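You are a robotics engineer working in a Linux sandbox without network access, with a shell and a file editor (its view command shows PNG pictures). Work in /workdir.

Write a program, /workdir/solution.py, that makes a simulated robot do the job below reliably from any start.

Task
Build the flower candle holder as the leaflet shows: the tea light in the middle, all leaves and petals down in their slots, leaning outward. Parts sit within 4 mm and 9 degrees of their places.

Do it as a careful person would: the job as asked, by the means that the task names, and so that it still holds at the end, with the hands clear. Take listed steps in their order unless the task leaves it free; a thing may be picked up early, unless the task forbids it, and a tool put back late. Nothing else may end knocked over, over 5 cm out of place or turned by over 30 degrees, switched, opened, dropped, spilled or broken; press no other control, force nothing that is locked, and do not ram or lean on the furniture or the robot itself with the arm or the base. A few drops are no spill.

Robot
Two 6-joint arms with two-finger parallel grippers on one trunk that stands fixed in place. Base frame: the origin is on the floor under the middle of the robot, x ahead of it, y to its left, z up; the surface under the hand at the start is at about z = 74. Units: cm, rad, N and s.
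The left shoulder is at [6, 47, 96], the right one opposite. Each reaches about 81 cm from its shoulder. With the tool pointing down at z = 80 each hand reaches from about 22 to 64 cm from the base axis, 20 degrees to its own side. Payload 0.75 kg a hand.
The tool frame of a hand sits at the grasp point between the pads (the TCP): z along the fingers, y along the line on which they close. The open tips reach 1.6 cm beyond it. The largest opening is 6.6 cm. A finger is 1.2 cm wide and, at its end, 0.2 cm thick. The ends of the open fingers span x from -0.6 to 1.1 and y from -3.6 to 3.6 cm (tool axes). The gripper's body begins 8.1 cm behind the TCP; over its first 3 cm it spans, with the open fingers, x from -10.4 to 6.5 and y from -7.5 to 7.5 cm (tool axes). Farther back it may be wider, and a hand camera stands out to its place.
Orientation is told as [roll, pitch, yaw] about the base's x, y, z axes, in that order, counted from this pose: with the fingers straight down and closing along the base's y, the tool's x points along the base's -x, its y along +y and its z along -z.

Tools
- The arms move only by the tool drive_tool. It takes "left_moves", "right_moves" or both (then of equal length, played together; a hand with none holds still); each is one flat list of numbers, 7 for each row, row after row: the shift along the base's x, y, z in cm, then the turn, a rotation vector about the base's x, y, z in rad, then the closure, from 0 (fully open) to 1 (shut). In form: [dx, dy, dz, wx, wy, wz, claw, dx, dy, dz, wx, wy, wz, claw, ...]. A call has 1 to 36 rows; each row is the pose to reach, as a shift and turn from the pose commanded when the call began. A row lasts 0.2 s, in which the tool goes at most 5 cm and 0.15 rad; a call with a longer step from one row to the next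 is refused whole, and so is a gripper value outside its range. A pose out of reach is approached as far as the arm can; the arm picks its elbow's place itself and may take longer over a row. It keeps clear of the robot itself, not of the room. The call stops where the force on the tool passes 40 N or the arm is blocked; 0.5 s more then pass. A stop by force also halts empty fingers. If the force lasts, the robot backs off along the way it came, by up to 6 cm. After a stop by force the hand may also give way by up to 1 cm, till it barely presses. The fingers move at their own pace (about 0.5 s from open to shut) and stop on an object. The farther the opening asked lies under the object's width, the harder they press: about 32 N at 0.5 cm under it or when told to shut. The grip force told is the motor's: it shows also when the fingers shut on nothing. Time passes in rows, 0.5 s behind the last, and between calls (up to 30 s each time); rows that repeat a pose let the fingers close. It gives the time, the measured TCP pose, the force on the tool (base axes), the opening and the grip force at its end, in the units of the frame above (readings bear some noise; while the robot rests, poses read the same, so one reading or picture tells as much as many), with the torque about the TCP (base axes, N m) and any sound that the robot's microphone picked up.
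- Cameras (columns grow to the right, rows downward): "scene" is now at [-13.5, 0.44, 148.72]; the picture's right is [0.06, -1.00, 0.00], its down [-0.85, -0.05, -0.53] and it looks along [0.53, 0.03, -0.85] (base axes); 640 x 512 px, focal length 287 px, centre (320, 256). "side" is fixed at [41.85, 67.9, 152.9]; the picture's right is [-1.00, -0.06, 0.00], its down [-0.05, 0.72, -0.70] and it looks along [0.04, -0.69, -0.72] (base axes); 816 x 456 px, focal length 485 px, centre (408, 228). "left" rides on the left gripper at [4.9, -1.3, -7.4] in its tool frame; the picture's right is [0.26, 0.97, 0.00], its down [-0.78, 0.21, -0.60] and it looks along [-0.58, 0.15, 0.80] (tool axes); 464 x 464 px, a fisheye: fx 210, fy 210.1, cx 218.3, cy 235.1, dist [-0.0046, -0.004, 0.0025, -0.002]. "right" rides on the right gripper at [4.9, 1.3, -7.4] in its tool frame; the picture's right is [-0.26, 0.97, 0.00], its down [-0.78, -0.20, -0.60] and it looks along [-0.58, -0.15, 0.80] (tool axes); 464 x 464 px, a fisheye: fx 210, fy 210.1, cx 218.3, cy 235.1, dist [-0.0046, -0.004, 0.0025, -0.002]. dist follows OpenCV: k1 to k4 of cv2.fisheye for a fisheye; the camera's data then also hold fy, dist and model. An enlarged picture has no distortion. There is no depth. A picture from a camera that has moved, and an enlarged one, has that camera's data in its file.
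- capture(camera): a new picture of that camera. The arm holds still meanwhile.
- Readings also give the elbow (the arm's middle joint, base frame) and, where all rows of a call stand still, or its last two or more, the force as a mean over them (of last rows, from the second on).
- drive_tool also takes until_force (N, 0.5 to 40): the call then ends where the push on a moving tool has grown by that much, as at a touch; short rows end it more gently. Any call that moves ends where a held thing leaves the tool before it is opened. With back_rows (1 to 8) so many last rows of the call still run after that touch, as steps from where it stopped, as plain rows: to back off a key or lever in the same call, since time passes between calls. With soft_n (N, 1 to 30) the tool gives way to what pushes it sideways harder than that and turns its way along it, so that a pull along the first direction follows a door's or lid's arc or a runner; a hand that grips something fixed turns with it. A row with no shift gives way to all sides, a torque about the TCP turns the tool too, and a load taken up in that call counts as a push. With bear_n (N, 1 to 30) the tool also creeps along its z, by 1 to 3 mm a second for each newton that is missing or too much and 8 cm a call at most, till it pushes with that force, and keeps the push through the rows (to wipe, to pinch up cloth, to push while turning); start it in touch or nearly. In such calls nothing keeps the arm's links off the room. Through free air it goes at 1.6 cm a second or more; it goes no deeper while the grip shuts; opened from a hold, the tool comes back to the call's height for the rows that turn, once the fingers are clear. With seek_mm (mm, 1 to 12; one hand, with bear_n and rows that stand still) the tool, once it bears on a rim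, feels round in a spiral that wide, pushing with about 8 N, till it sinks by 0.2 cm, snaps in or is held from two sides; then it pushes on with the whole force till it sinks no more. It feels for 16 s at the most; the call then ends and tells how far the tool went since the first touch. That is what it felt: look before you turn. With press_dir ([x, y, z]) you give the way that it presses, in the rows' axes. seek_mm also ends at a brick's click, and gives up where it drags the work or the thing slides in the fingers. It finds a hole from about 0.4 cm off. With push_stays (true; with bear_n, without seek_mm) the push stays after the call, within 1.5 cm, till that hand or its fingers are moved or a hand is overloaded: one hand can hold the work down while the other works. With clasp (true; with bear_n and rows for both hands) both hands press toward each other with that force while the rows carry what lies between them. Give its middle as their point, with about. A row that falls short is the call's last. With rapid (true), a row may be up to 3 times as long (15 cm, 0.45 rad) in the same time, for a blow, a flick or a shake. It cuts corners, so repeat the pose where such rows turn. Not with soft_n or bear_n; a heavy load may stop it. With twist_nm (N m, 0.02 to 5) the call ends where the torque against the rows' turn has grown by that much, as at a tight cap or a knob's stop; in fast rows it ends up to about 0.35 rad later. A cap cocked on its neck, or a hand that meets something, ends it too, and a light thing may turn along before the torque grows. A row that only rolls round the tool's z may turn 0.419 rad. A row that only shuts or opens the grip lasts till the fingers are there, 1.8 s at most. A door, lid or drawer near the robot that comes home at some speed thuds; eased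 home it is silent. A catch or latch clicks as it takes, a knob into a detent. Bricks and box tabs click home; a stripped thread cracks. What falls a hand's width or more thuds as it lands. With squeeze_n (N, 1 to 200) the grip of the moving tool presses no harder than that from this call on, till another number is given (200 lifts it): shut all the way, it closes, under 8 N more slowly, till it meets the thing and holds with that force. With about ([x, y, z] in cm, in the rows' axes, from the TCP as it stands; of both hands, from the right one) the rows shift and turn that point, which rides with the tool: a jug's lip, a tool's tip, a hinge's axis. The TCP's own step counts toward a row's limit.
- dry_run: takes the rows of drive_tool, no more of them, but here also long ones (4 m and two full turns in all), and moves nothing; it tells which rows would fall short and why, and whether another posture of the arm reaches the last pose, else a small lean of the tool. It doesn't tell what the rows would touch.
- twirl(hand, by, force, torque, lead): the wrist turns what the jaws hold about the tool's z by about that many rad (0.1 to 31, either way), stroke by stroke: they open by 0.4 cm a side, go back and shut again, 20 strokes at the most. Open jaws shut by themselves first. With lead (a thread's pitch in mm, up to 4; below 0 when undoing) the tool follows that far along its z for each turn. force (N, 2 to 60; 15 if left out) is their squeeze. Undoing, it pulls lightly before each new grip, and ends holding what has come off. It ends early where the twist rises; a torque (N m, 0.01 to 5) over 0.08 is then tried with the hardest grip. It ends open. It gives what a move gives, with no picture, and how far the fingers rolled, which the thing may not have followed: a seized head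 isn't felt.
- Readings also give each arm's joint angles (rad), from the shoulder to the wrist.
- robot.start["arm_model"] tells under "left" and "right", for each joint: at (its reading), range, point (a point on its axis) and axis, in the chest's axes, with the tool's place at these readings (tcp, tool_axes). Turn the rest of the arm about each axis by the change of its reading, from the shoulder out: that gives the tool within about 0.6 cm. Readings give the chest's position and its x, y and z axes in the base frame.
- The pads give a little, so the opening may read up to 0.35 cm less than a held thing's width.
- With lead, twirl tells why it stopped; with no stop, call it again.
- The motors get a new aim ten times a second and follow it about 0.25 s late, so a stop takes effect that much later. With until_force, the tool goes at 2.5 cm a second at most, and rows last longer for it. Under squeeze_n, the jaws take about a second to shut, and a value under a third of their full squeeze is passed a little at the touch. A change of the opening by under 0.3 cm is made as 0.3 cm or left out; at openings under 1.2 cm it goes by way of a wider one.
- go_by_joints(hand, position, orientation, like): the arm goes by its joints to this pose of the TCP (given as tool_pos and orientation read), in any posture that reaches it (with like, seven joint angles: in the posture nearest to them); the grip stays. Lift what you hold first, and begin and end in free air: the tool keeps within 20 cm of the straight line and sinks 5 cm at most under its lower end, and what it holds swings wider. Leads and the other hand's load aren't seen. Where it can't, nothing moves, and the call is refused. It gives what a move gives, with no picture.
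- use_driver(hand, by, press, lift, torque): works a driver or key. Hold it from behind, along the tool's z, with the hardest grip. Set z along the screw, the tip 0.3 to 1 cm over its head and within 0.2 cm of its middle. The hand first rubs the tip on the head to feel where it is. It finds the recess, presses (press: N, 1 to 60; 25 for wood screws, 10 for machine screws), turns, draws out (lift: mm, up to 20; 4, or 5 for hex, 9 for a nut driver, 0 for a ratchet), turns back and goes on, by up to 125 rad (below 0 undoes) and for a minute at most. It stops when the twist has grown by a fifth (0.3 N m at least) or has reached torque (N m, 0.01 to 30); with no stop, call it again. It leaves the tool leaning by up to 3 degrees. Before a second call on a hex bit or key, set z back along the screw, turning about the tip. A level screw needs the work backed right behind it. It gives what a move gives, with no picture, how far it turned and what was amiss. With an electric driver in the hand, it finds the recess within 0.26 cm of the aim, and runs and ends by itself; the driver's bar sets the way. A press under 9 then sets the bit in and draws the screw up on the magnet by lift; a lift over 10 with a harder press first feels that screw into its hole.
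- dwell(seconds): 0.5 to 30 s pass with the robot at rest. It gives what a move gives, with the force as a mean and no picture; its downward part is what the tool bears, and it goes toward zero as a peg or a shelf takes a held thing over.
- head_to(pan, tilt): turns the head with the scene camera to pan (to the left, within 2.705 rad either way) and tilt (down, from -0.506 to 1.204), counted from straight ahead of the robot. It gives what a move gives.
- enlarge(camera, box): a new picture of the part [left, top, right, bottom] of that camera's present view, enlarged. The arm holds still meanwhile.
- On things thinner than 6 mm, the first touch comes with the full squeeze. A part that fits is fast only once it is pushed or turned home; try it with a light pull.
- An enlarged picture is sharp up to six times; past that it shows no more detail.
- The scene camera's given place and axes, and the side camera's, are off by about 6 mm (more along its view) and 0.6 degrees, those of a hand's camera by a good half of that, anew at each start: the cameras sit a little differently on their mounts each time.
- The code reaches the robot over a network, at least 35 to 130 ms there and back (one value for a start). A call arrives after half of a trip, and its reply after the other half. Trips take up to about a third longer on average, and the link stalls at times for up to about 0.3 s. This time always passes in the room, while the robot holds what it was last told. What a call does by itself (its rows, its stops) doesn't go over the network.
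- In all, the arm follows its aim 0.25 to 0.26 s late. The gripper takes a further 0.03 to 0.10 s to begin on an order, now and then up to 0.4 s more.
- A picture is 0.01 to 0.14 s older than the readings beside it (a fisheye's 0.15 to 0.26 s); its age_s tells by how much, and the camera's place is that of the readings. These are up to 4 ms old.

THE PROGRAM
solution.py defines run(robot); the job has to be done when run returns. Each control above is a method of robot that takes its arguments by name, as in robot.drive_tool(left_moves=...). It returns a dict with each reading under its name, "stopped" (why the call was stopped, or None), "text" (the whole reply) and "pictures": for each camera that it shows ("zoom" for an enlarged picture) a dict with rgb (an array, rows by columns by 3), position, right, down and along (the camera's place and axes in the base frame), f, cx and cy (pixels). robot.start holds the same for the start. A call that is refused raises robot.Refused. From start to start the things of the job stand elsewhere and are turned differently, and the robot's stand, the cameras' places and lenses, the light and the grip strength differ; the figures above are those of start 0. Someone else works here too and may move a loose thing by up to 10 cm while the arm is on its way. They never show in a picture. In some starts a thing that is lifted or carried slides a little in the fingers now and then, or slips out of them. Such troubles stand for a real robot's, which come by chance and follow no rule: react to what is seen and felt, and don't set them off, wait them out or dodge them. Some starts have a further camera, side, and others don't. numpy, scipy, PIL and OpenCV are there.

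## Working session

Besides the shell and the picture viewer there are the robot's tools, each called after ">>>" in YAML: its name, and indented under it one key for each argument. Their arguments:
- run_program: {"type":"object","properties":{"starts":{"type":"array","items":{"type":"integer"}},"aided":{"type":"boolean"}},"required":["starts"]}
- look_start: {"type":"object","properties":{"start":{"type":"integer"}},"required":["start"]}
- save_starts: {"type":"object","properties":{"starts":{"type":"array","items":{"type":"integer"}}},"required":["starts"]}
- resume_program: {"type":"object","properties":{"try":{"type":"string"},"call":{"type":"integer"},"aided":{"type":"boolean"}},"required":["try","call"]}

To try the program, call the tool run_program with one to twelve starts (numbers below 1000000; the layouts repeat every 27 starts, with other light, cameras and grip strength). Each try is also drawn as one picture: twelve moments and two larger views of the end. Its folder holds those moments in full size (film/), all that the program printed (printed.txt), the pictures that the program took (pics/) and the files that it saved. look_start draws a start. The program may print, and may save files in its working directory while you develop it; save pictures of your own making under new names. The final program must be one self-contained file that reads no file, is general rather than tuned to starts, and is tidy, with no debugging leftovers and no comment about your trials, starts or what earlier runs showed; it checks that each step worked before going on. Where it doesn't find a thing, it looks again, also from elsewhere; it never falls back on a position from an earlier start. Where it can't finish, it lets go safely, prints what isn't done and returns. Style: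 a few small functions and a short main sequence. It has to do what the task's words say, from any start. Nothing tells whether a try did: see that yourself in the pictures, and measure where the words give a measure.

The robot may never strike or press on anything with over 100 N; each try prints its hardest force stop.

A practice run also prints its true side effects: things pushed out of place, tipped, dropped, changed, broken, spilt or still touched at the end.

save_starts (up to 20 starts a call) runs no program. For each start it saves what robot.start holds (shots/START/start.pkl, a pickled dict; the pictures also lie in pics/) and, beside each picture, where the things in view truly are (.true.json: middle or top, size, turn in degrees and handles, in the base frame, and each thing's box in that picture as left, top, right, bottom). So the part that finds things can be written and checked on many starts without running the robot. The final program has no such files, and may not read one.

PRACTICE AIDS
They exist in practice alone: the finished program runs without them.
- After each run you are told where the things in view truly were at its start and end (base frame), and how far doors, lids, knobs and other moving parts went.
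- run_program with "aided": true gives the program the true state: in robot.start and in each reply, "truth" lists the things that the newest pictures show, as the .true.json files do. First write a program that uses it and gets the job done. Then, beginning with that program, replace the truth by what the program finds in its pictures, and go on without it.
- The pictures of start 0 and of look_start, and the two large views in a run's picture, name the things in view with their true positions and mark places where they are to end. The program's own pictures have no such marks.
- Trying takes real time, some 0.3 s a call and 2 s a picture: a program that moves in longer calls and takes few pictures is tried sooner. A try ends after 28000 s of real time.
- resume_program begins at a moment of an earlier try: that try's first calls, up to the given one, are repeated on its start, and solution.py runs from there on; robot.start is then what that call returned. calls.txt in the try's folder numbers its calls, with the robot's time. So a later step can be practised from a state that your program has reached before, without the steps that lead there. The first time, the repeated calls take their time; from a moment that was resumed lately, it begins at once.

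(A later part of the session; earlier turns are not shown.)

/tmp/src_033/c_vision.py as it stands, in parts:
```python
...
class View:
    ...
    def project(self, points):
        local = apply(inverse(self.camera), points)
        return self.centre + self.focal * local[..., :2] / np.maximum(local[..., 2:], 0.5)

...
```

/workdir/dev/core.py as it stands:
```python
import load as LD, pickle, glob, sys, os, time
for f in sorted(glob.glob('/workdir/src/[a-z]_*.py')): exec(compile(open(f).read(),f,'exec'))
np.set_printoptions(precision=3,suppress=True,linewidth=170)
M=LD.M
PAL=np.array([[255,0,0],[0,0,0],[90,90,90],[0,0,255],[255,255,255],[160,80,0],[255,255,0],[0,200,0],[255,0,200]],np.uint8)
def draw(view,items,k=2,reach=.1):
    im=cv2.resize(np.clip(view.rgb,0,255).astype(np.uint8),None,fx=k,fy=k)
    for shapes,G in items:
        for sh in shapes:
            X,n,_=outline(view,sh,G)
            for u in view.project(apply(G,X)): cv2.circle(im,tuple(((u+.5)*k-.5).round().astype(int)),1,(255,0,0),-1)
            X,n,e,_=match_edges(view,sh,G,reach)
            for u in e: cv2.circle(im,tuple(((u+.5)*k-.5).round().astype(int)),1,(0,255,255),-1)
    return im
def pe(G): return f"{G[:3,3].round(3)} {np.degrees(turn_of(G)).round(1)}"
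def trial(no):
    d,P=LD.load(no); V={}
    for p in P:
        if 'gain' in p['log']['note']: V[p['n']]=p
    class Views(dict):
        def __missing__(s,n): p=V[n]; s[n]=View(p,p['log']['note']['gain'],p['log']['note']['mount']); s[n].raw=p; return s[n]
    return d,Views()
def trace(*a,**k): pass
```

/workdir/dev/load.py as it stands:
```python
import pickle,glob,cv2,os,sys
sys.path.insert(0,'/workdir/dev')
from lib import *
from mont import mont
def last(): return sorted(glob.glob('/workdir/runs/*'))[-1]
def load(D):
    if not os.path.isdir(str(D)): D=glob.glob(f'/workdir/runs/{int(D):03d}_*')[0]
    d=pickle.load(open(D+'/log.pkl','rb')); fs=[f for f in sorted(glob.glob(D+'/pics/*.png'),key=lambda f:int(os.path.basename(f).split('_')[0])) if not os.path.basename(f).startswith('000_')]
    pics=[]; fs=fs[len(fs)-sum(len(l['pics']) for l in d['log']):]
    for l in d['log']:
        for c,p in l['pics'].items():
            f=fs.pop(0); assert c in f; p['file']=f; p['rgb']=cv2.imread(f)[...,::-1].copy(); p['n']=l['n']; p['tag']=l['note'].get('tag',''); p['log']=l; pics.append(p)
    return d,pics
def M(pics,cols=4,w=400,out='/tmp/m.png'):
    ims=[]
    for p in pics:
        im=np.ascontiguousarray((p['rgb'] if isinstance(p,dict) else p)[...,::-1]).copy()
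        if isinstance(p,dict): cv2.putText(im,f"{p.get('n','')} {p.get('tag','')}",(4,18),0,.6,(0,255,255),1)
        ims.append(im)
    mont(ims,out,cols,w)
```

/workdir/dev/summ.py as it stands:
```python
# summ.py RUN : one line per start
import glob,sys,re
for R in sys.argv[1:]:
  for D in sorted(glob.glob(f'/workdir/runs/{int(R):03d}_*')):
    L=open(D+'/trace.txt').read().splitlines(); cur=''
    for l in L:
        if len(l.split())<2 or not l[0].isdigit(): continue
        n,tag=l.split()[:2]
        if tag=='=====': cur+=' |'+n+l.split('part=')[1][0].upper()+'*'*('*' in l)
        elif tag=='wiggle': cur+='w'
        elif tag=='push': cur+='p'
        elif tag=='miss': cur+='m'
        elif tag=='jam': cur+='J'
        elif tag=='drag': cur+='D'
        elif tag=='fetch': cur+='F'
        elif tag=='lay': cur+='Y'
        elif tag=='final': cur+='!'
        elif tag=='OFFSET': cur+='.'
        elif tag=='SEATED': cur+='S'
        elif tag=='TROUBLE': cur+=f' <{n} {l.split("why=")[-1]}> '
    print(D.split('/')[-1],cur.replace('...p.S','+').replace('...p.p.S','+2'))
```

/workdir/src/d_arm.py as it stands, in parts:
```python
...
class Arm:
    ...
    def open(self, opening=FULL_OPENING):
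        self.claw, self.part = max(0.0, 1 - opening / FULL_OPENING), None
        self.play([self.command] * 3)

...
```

```bash
cd /workdir/dev; python summ.py 34; for s in 4 6; do grep -E "INJECT|survey|lying|=====" ../runs/034_start$s/trace.txt | cut -c1-190 | head -40; done
```

```text
034_start11  |20T*D. <67 injected slip>  |77T*. <101 injected slip>  |111T*.. <135 injected slip>  |145T* <162 injected slip>  |172T* <187 injected slip>  |196T* <216 injected slip>  |226T*.. <250 injected slip>  |260T*...w.p.S
034_start4  |20T*D <63 injected slip>  <85 no tea light at [47. 20.]>  <108 no tea light at [47. 20.]>  <131 no tea light at [47. 20.]>  <154 no tea light at [47. 20.]>  <177 no tea light at [47. 20.]>  <200 no tea light at [47. 20.]>  <223 no tea light at [47. 20.]>  <246 no tea light at [47. 20.]>  <269 no tea light at [47. 20.]>  <292 no tea light at [47. 20.]>  <315 no tea light at [47. 20.]>  <338 no tea light at [47. 20.]>  <361 no tea light at [47. 20.]> 
034_start6  |20T*D <61 injected slip>  |71T* <90 injected slip>  |99T* <118 injected slip>  |127T* <143 injected slip>  <165 no tea light at [21. 28.]>  <193 no tea light at [ 51. -27.]>  <216 no tea light at [ 21. -30.]>  <238 no tea light at [21. 14.]>  <261 no tea light at [ 22. -43.]>  <284 no tea light at [ 22. -43.]>  <311 no tea light at [46. 28.]>  <338 no tea light at [ 52. -19.]>  <360 no tea light at [21. 26.]>  <387 no tea light at [46. 29.]> 
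16 survey  base=[53.5 -2.  76.4] stock=[0, 5, 5] strays=[[[44.0, 10.0]], 0, 0]
20 lying [44.29  9.92 76.  ] [ 0.4 -0.2 60. ] share=1.00 tilt=0.41 roll=0.21 low=74.34
20 =====  part=tea light* cost=0.18 number=0 ready=True hand=left
61 survey  base=[34.   0.  76.4] stock=[0, 5, 5] strays=[[[47.0, 20.0]], 0, 0]
62 INJECT  at=[39.23 36.01 89.83]
68 survey  base=[34.   0.  76.4] stock=[0, 5, 5] strays=[[[47.0, 20.0]], 0, 0]
72 lying [41.27 17.97 75.26] [-76.6  64.3  76.6] share=0.00 tilt=90.00 roll=0.00 low=73.36
76 lying [53.69 19.16 75.24] [ 15.7  89.  -15.7] share=0.00 tilt=90.00 roll=0.00 low=73.34
81 lying [47.63 26.59 75.24] [-46.7  80.9  46.7] share=0.00 tilt=90.00 roll=0.00 low=73.34
85 lying [42.89 14.3  75.27] [ 104.1   37.9 -104.1] share=0.00 tilt=90.00 roll=0.00 low=73.37
91 survey  base=[34.   0.  76.4] stock=[0, 5, 5] strays=[[[47.0, 20.0]], 0, 0]
95 lying [41.25 17.92 75.26] [-76.6  64.3  76.6] share=0.00 tilt=90.00 roll=0.00 low=73.36
99 lying [53.59 19.15 75.27] [ 15.7  89.  -15.7] share=0.00 tilt=90.00 roll=0.00 low=73.37
104 lying [47.62 26.6  75.24] [-46.7  80.9  46.7] share=0.00 tilt=90.00 roll=0.00 low=73.34
108 lying [42.83 14.25 75.24] [ 104.1   37.9 -104.1] share=0.00 tilt=90.00 roll=0.00 low=73.34
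114 survey  base=[34.   0.  76.4] stock=[0, 5, 5] strays=[[[47.0, 20.0]], 0, 0]
118 lying [41.04 18.08 77.65] [-83.7  58.6  83.7] share=0.00 tilt=90.00 roll=0.00 low=75.75
122 lying [53.71 19.17 75.24] [ 15.7  89.  -15.7] share=0.00 tilt=90.00 roll=0.00 low=73.34
127 lying [47.63 26.54 75.24] [-46.7  80.9  46.7] share=0.00 tilt=90.00 roll=0.00 low=73.34
131 lying [42.84 14.33 75.26] [ 104.1   37.9 -104.1] share=0.00 tilt=90.00 roll=0.00 low=73.36
137 survey  base=[34.   0.  76.4] stock=[0, 5, 5] strays=[[[47.0, 20.0]], 0, 0]
141 lying [41.21 17.95 75.26] [-76.6  64.3  76.6] share=0.00 tilt=90.00 roll=0.00 low=73.36
145 lying [53.64 19.14 75.27] [ 15.7  89.  -15.7] share=0.00 tilt=90.00 roll=0.00 low=73.37
150 lying [47.66 26.53 75.27] [-46.7  80.9  46.7] share=0.00 tilt=90.00 roll=0.00 low=73.37
154 lying [42.86 14.23 75.24] [ 104.1   37.9 -104.1] share=0.00 tilt=90.00 roll=0.00 low=73.34
160 survey  base=[34.   0.  76.4] stock=[0, 5, 5] strays=[[[47.0, 20.0]], 0, 0]
164 lying [41.24 17.94 75.26] [-76.6  64.3  76.6] share=0.00 tilt=90.00 roll=0.00 low=73.36
168 lying [53.61 19.13 75.27] [ 15.7  89.  -15.7] share=0.00 tilt=90.00 roll=0.00 low=73.37
173 lying [47.64 26.58 75.24] [-46.7  80.9  46.7] share=0.00 tilt=90.00 roll=0.00 low=73.34
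177 lying [42.83 14.25 75.24] [ 104.1   37.9 -104.1] share=0.00 tilt=90.00 roll=0.00 low=73.34
183 survey  base=[34.   0.  76.4] stock=[0, 5, 5] strays=[[[47.0, 20.0]], 0, 0]
187 lying [41.03 18.05 77.65] [-83.7  58.6  83.7] share=0.00 tilt=90.00 roll=0.00 low=75.75
191 lying [53.64 19.14 75.27] [ 15.7  89.  -15.7] share=0.00 tilt=90.00 roll=0.00 low=73.37
196 lying [47.62 26.58 75.24] [-46.7  80.9  46.7] share=0.00 tilt=90.00 roll=0.00 low=73.34
200 lying [42.87 14.25 75.24] [ 104.1   37.9 -104.1] share=0.00 tilt=90.00 roll=0.00 low=73.34
206 survey  base=[34.   0.  76.4] stock=[0, 5, 5] strays=[[[47.0, 20.0]], 0, 0]
210 lying [41.29 17.97 75.26] [-76.6  64.3  76.6] share=0.00 tilt=90.00 roll=0.00 low=73.36
214 lying [53.49 18.84 77.66] [ 23.5  87.8 -23.5] share=0.00 tilt=90.00 roll=0.00 low=75.76
219 lying [47.67 26.61 75.24] [-46.7  80.9  46.7] share=0.00 tilt=90.00 roll=0.00 low=73.34
223 lying [42.84 14.27 75.24] [ 104.1   37.9 -104.1] share=0.00 tilt=90.00 roll=0.00 low=73.34
16 survey  base=[48.25 -0.25 76.4 ] stock=[0, 5, 5] strays=[[[49.0, 12.0]], 0, 0]
20 lying [47.6  13.39 75.66] [ -1.4  -6.2 179.9] share=0.88 tilt=4.02 roll=-3.92 low=73.88
20 =====  part=tea light* cost=0.18 number=0 ready=True hand=left
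58 survey  base=[35.    0.25 76.4 ] stock=[0, 5, 5] strays=[0, 0, 0]
60 INJECT  at=[33.13 -0.19 83.92]
67 survey  base=[35.    0.25 76.4 ] stock=[0, 5, 5] strays=[[[36.0, -1.0]], 0, 0]
71 lying [33.13  0.32 77.6 ] [ -2.5  -6.6 149.9] share=0.97 tilt=5.18 roll=-5.16 low=75.78
71 =====  part=tea light* cost=1.53 number=0 ready=True hand=left
89 INJECT  at=[31.69 -1.02 89.91]
95 survey  base=[34.75  0.25 76.4 ] stock=[0, 5, 5] strays=[[[34.0, -2.0]], 0, 0]
99 lying [31.65 -0.41 77.56] [ -5.2  -5.9 169.8] share=0.99 tilt=5.25 roll=-4.22 low=75.75
99 =====  part=tea light* cost=0.18 number=0 ready=True hand=left
117 INJECT  at=[34.21  0.75 90.02]
123 survey  base=[35.    0.25 76.4 ] stock=[0, 5, 5] strays=[[[36.0, 0.0]], 0, 0]
127 lying [34.06  1.13 77.38] [ -4.4  -4.4 129.9] share=0.99 tilt=5.00 roll=-4.70 low=75.57
127 =====  part=tea light* cost=3.38 number=0 ready=True hand=left
142 INJECT  at=[33.83  0.8  90.07]
148 survey  base=[34.5   0.25 76.4 ] stock=[0, 5, 5] strays=[[[21.0, 28.0]], 0, 0]
152 lying [20.63 35.18 75.24] [-61.9  73.7  61.9] share=0.00 tilt=90.00 roll=0.00 low=73.34
157 lying [27.77 25.93 75.26] [ 31.3  86.  -31.3] share=0.00 tilt=90.00 roll=0.00 low=73.36
161 lying [16.12 24.24 75.27] [ 116.4   20.5 -116.4] share=0.00 tilt=90.00 roll=0.00 low=73.37
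165 lying [20.62 35.21 75.24] [-61.9  73.7  61.9] share=0.00 tilt=90.00 roll=0.00 low=73.34
171 survey  base=[34.5   0.25 76.4 ] stock=[0, 5, 5] strays=[0, 0, 0]
176 survey  base=[35.   3.5 76.4] stock=[0, 4, 4] strays=[[[51.0, -27.0], [52.0, -19.0]], 0, 0]
180 lying [ 46.9  -32.46  75.19] [ 104.1   37.9 -104.1] share=0.00 tilt=90.00 roll=0.00 low=73.29
184 lying [ 57.58 -24.57  77.58] [-7.9 89.8  7.9] share=0.00 tilt=90.00 roll=0.00 low=75.68
189 lying [ 45.71 -22.66  77.57] [-97.5  45.5  97.5] share=0.00 tilt=90.00 roll=0.00 low=75.67
193 lying [ 50.07 -33.9   77.57] [ 83.7  58.6 -83.7] share=0.00 tilt=90.00 roll=0.00 low=75.67
199 survey  base=[34.5   0.25 76.4 ] stock=[0, 5, 5] strays=[[[21.0, -30.0], [22.0, -43.0]], 0, 0]
203 lying [ 28.08 -31.83  77.58] [ 23.5  87.8 -23.5] share=0.00 tilt=90.00 roll=0.00 low=75.68
208 lying [ 19.28 -23.39  75.17] [-76.6  64.3  76.6] share=0.00 tilt=90.00 roll=0.00 low=73.27
212 lying [ 16.73 -35.19  75.18] [ 104.1   37.9 -104.1] share=0.00 tilt=90.00 roll=0.00 low=73.28
216 lying [ 28.17 -31.56  75.19] [ 15.7  89.  -15.7] share=0.00 tilt=90.00 roll=0.00 low=73.29
222 survey  base=[34.75  0.25 76.4 ] stock=[0, 5, 5] strays=[[[21.0, 14.0]], 0, 0]
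226 lying [19.18 20.   77.63] [-69.3  69.3  69.3] share=0.00 tilt=90.00 roll=0.00 low=75.73
230 lying [27.75 16.18 75.25] [ 0. 90.  0.] share=0.00 tilt=90.00 roll=0.00 low=73.35
234 lying [17.14  8.47 77.65] [ 110.4   29.6 -110.4] share=0.00 tilt=90.00 roll=0.00 low=75.75
238 lying [27.83 16.19 75.25] [ 0. 90.  0.] share=0.00 tilt=90.00 roll=0.00 low=73.35
244 survey  base=[34.5   0.25 76.4 ] stock=[0, 5, 5] strays=[[[22.0, -43.0]], 0, 0]
248 lying [ 23.6  -36.6   75.19] [-46.7  80.9  46.7] share=0.00 tilt=90.00 roll=0.00 low=73.29
```

View /workdir/runs/034_start4/film.png

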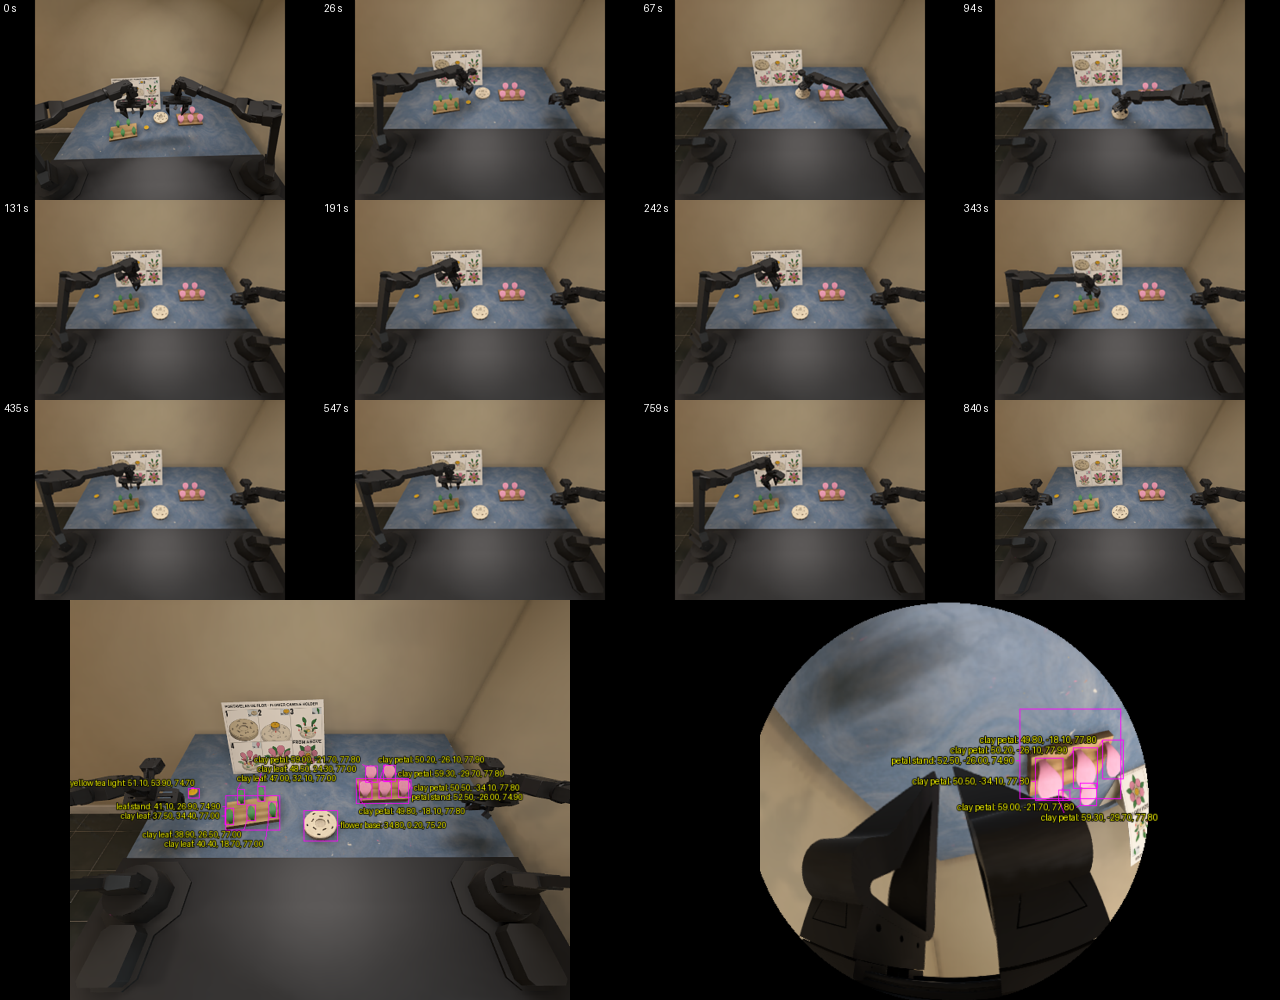

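```bash
cd /workdir/dev; cat > t.py <<'E'
from core import *
out=[]
for s,ns in ((6,(148,176)),(4,(68,))):
    d,V=trial(f'/workdir/runs/034_start{s}')
    for n in ns:
        v=V[n]; out+= [np.clip(v.rgb,0,255).astype(np.uint8),PAL[v.classes]]
        print(v.rgb.shape,v.project(np.array([[40,6,76],[51,54,75],[25,60,74],[25,-60,74],[70,60,74]])))
M(out,2,800)
E
python t.py; grep -o '"name": "[a-z ]*"' ../shots/4/pics/000_scene.true.json | sort | uniq -c; python - <<'E'
import pickle
d=pickle.load(open('/workdir/runs/034_start6/log.pkl','rb'))
print([t for t in d['log'][147]['reply']['truth'] if 'light' in t['name']])
E
```

```text
(512, 640, 3) [[287.967 243.15 ]
 [ 54.441 202.078]
 [-29.872 321.145]
 [669.743 321.004]
 [ 58.491 141.966]]
      5 "name": "clay leaf"
      5 "name": "clay petal"
      1 "name": "flower base"
      1 "name": "leaf stand"
      1 "name": "petal stand"
      1 "name": "yellow tea light"
[{'name': 'yellow tea light', 'centre': [40.0, 6.0, 75.9], 'size': [3.8, 3.8, 1.5], 'yaw': -52.0, 'tilt': 90, 'foot_top_z': [73.2, 78.6]}]Traceback (most recent call last):
  File "/workdir/dev/t.py", line 6, in <module>
    v=V[n]; out+= [np.clip(v.rgb,0,255).astype(np.uint8),PAL[v.classes]]
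      ~^^^
  File "/workdir/dev/core.py", line 21, in __missing__
    def __missing__(s,n): p=V[n]; s[n]=View(p,p['log']['note']['gain'],p['log']['note']['mount']); s[n].raw=p; return s[n]
                            ~^^^
KeyError: 176
```

View /tmp/m.png

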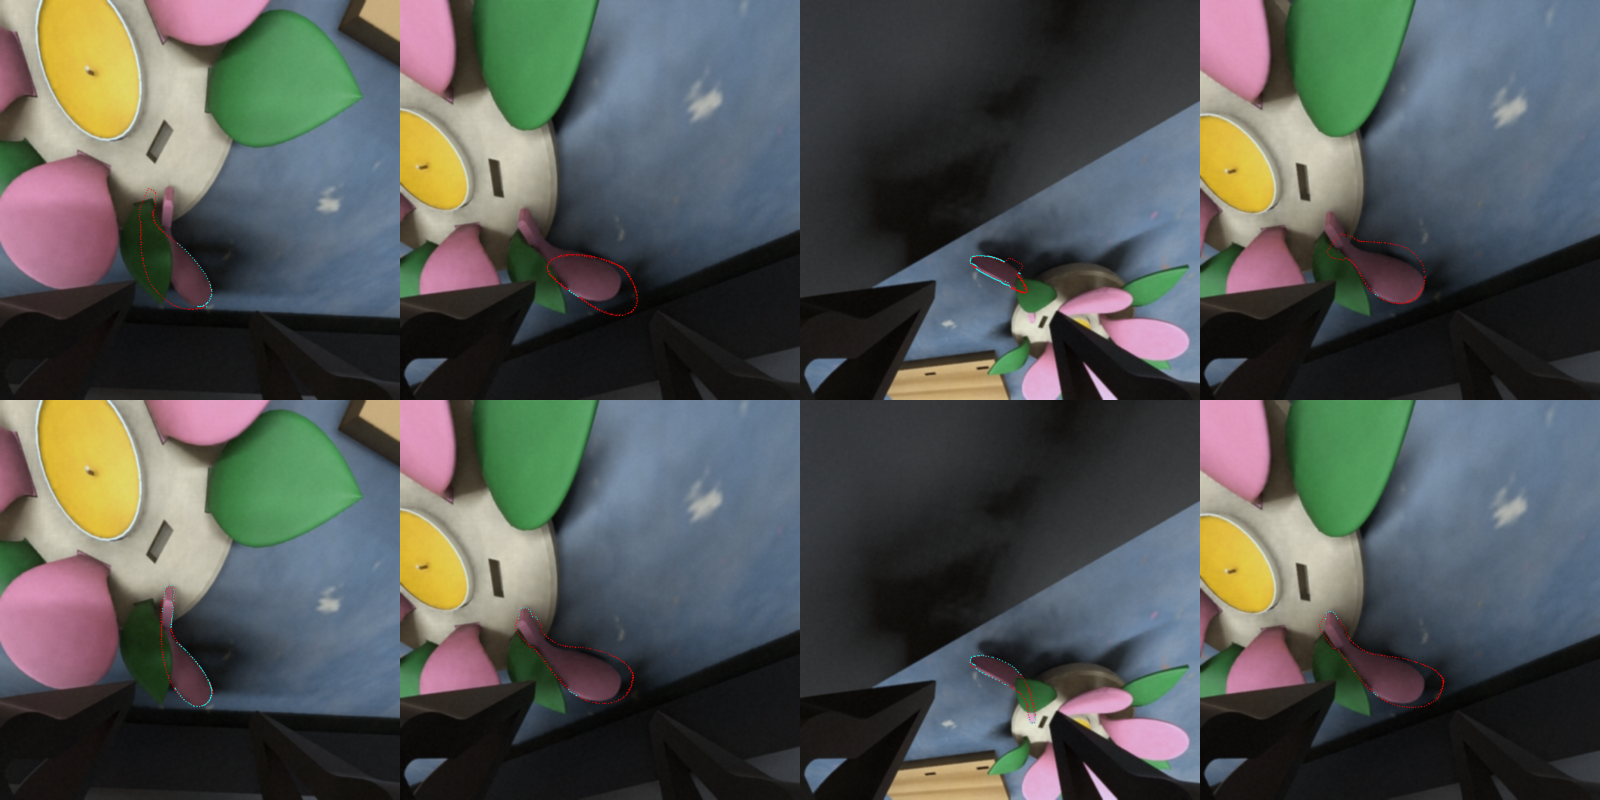

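```bash
cd /workdir/dev; sed -i 's/(148,176)/(148,174)/' t.py; python t.py
```

```text
(512, 640, 3) [[287.967 243.15 ]
 [ 54.441 202.078]
 [-29.872 321.145]
 [669.743 321.004]
 [ 58.491 141.966]]
(464, 464, 3) [[ 210.641  168.6  ]
 [ 321.977  231.942]
 [ 401.734  165.596]
 [-298.931 -125.895]
 [ 303.913  260.839]]
(512, 640, 3) [[283.779 246.701]
 [ 14.733 198.946]
 [-82.551 336.01 ]
 [724.258 337.245]
 [ 19.492 129.673]]
```

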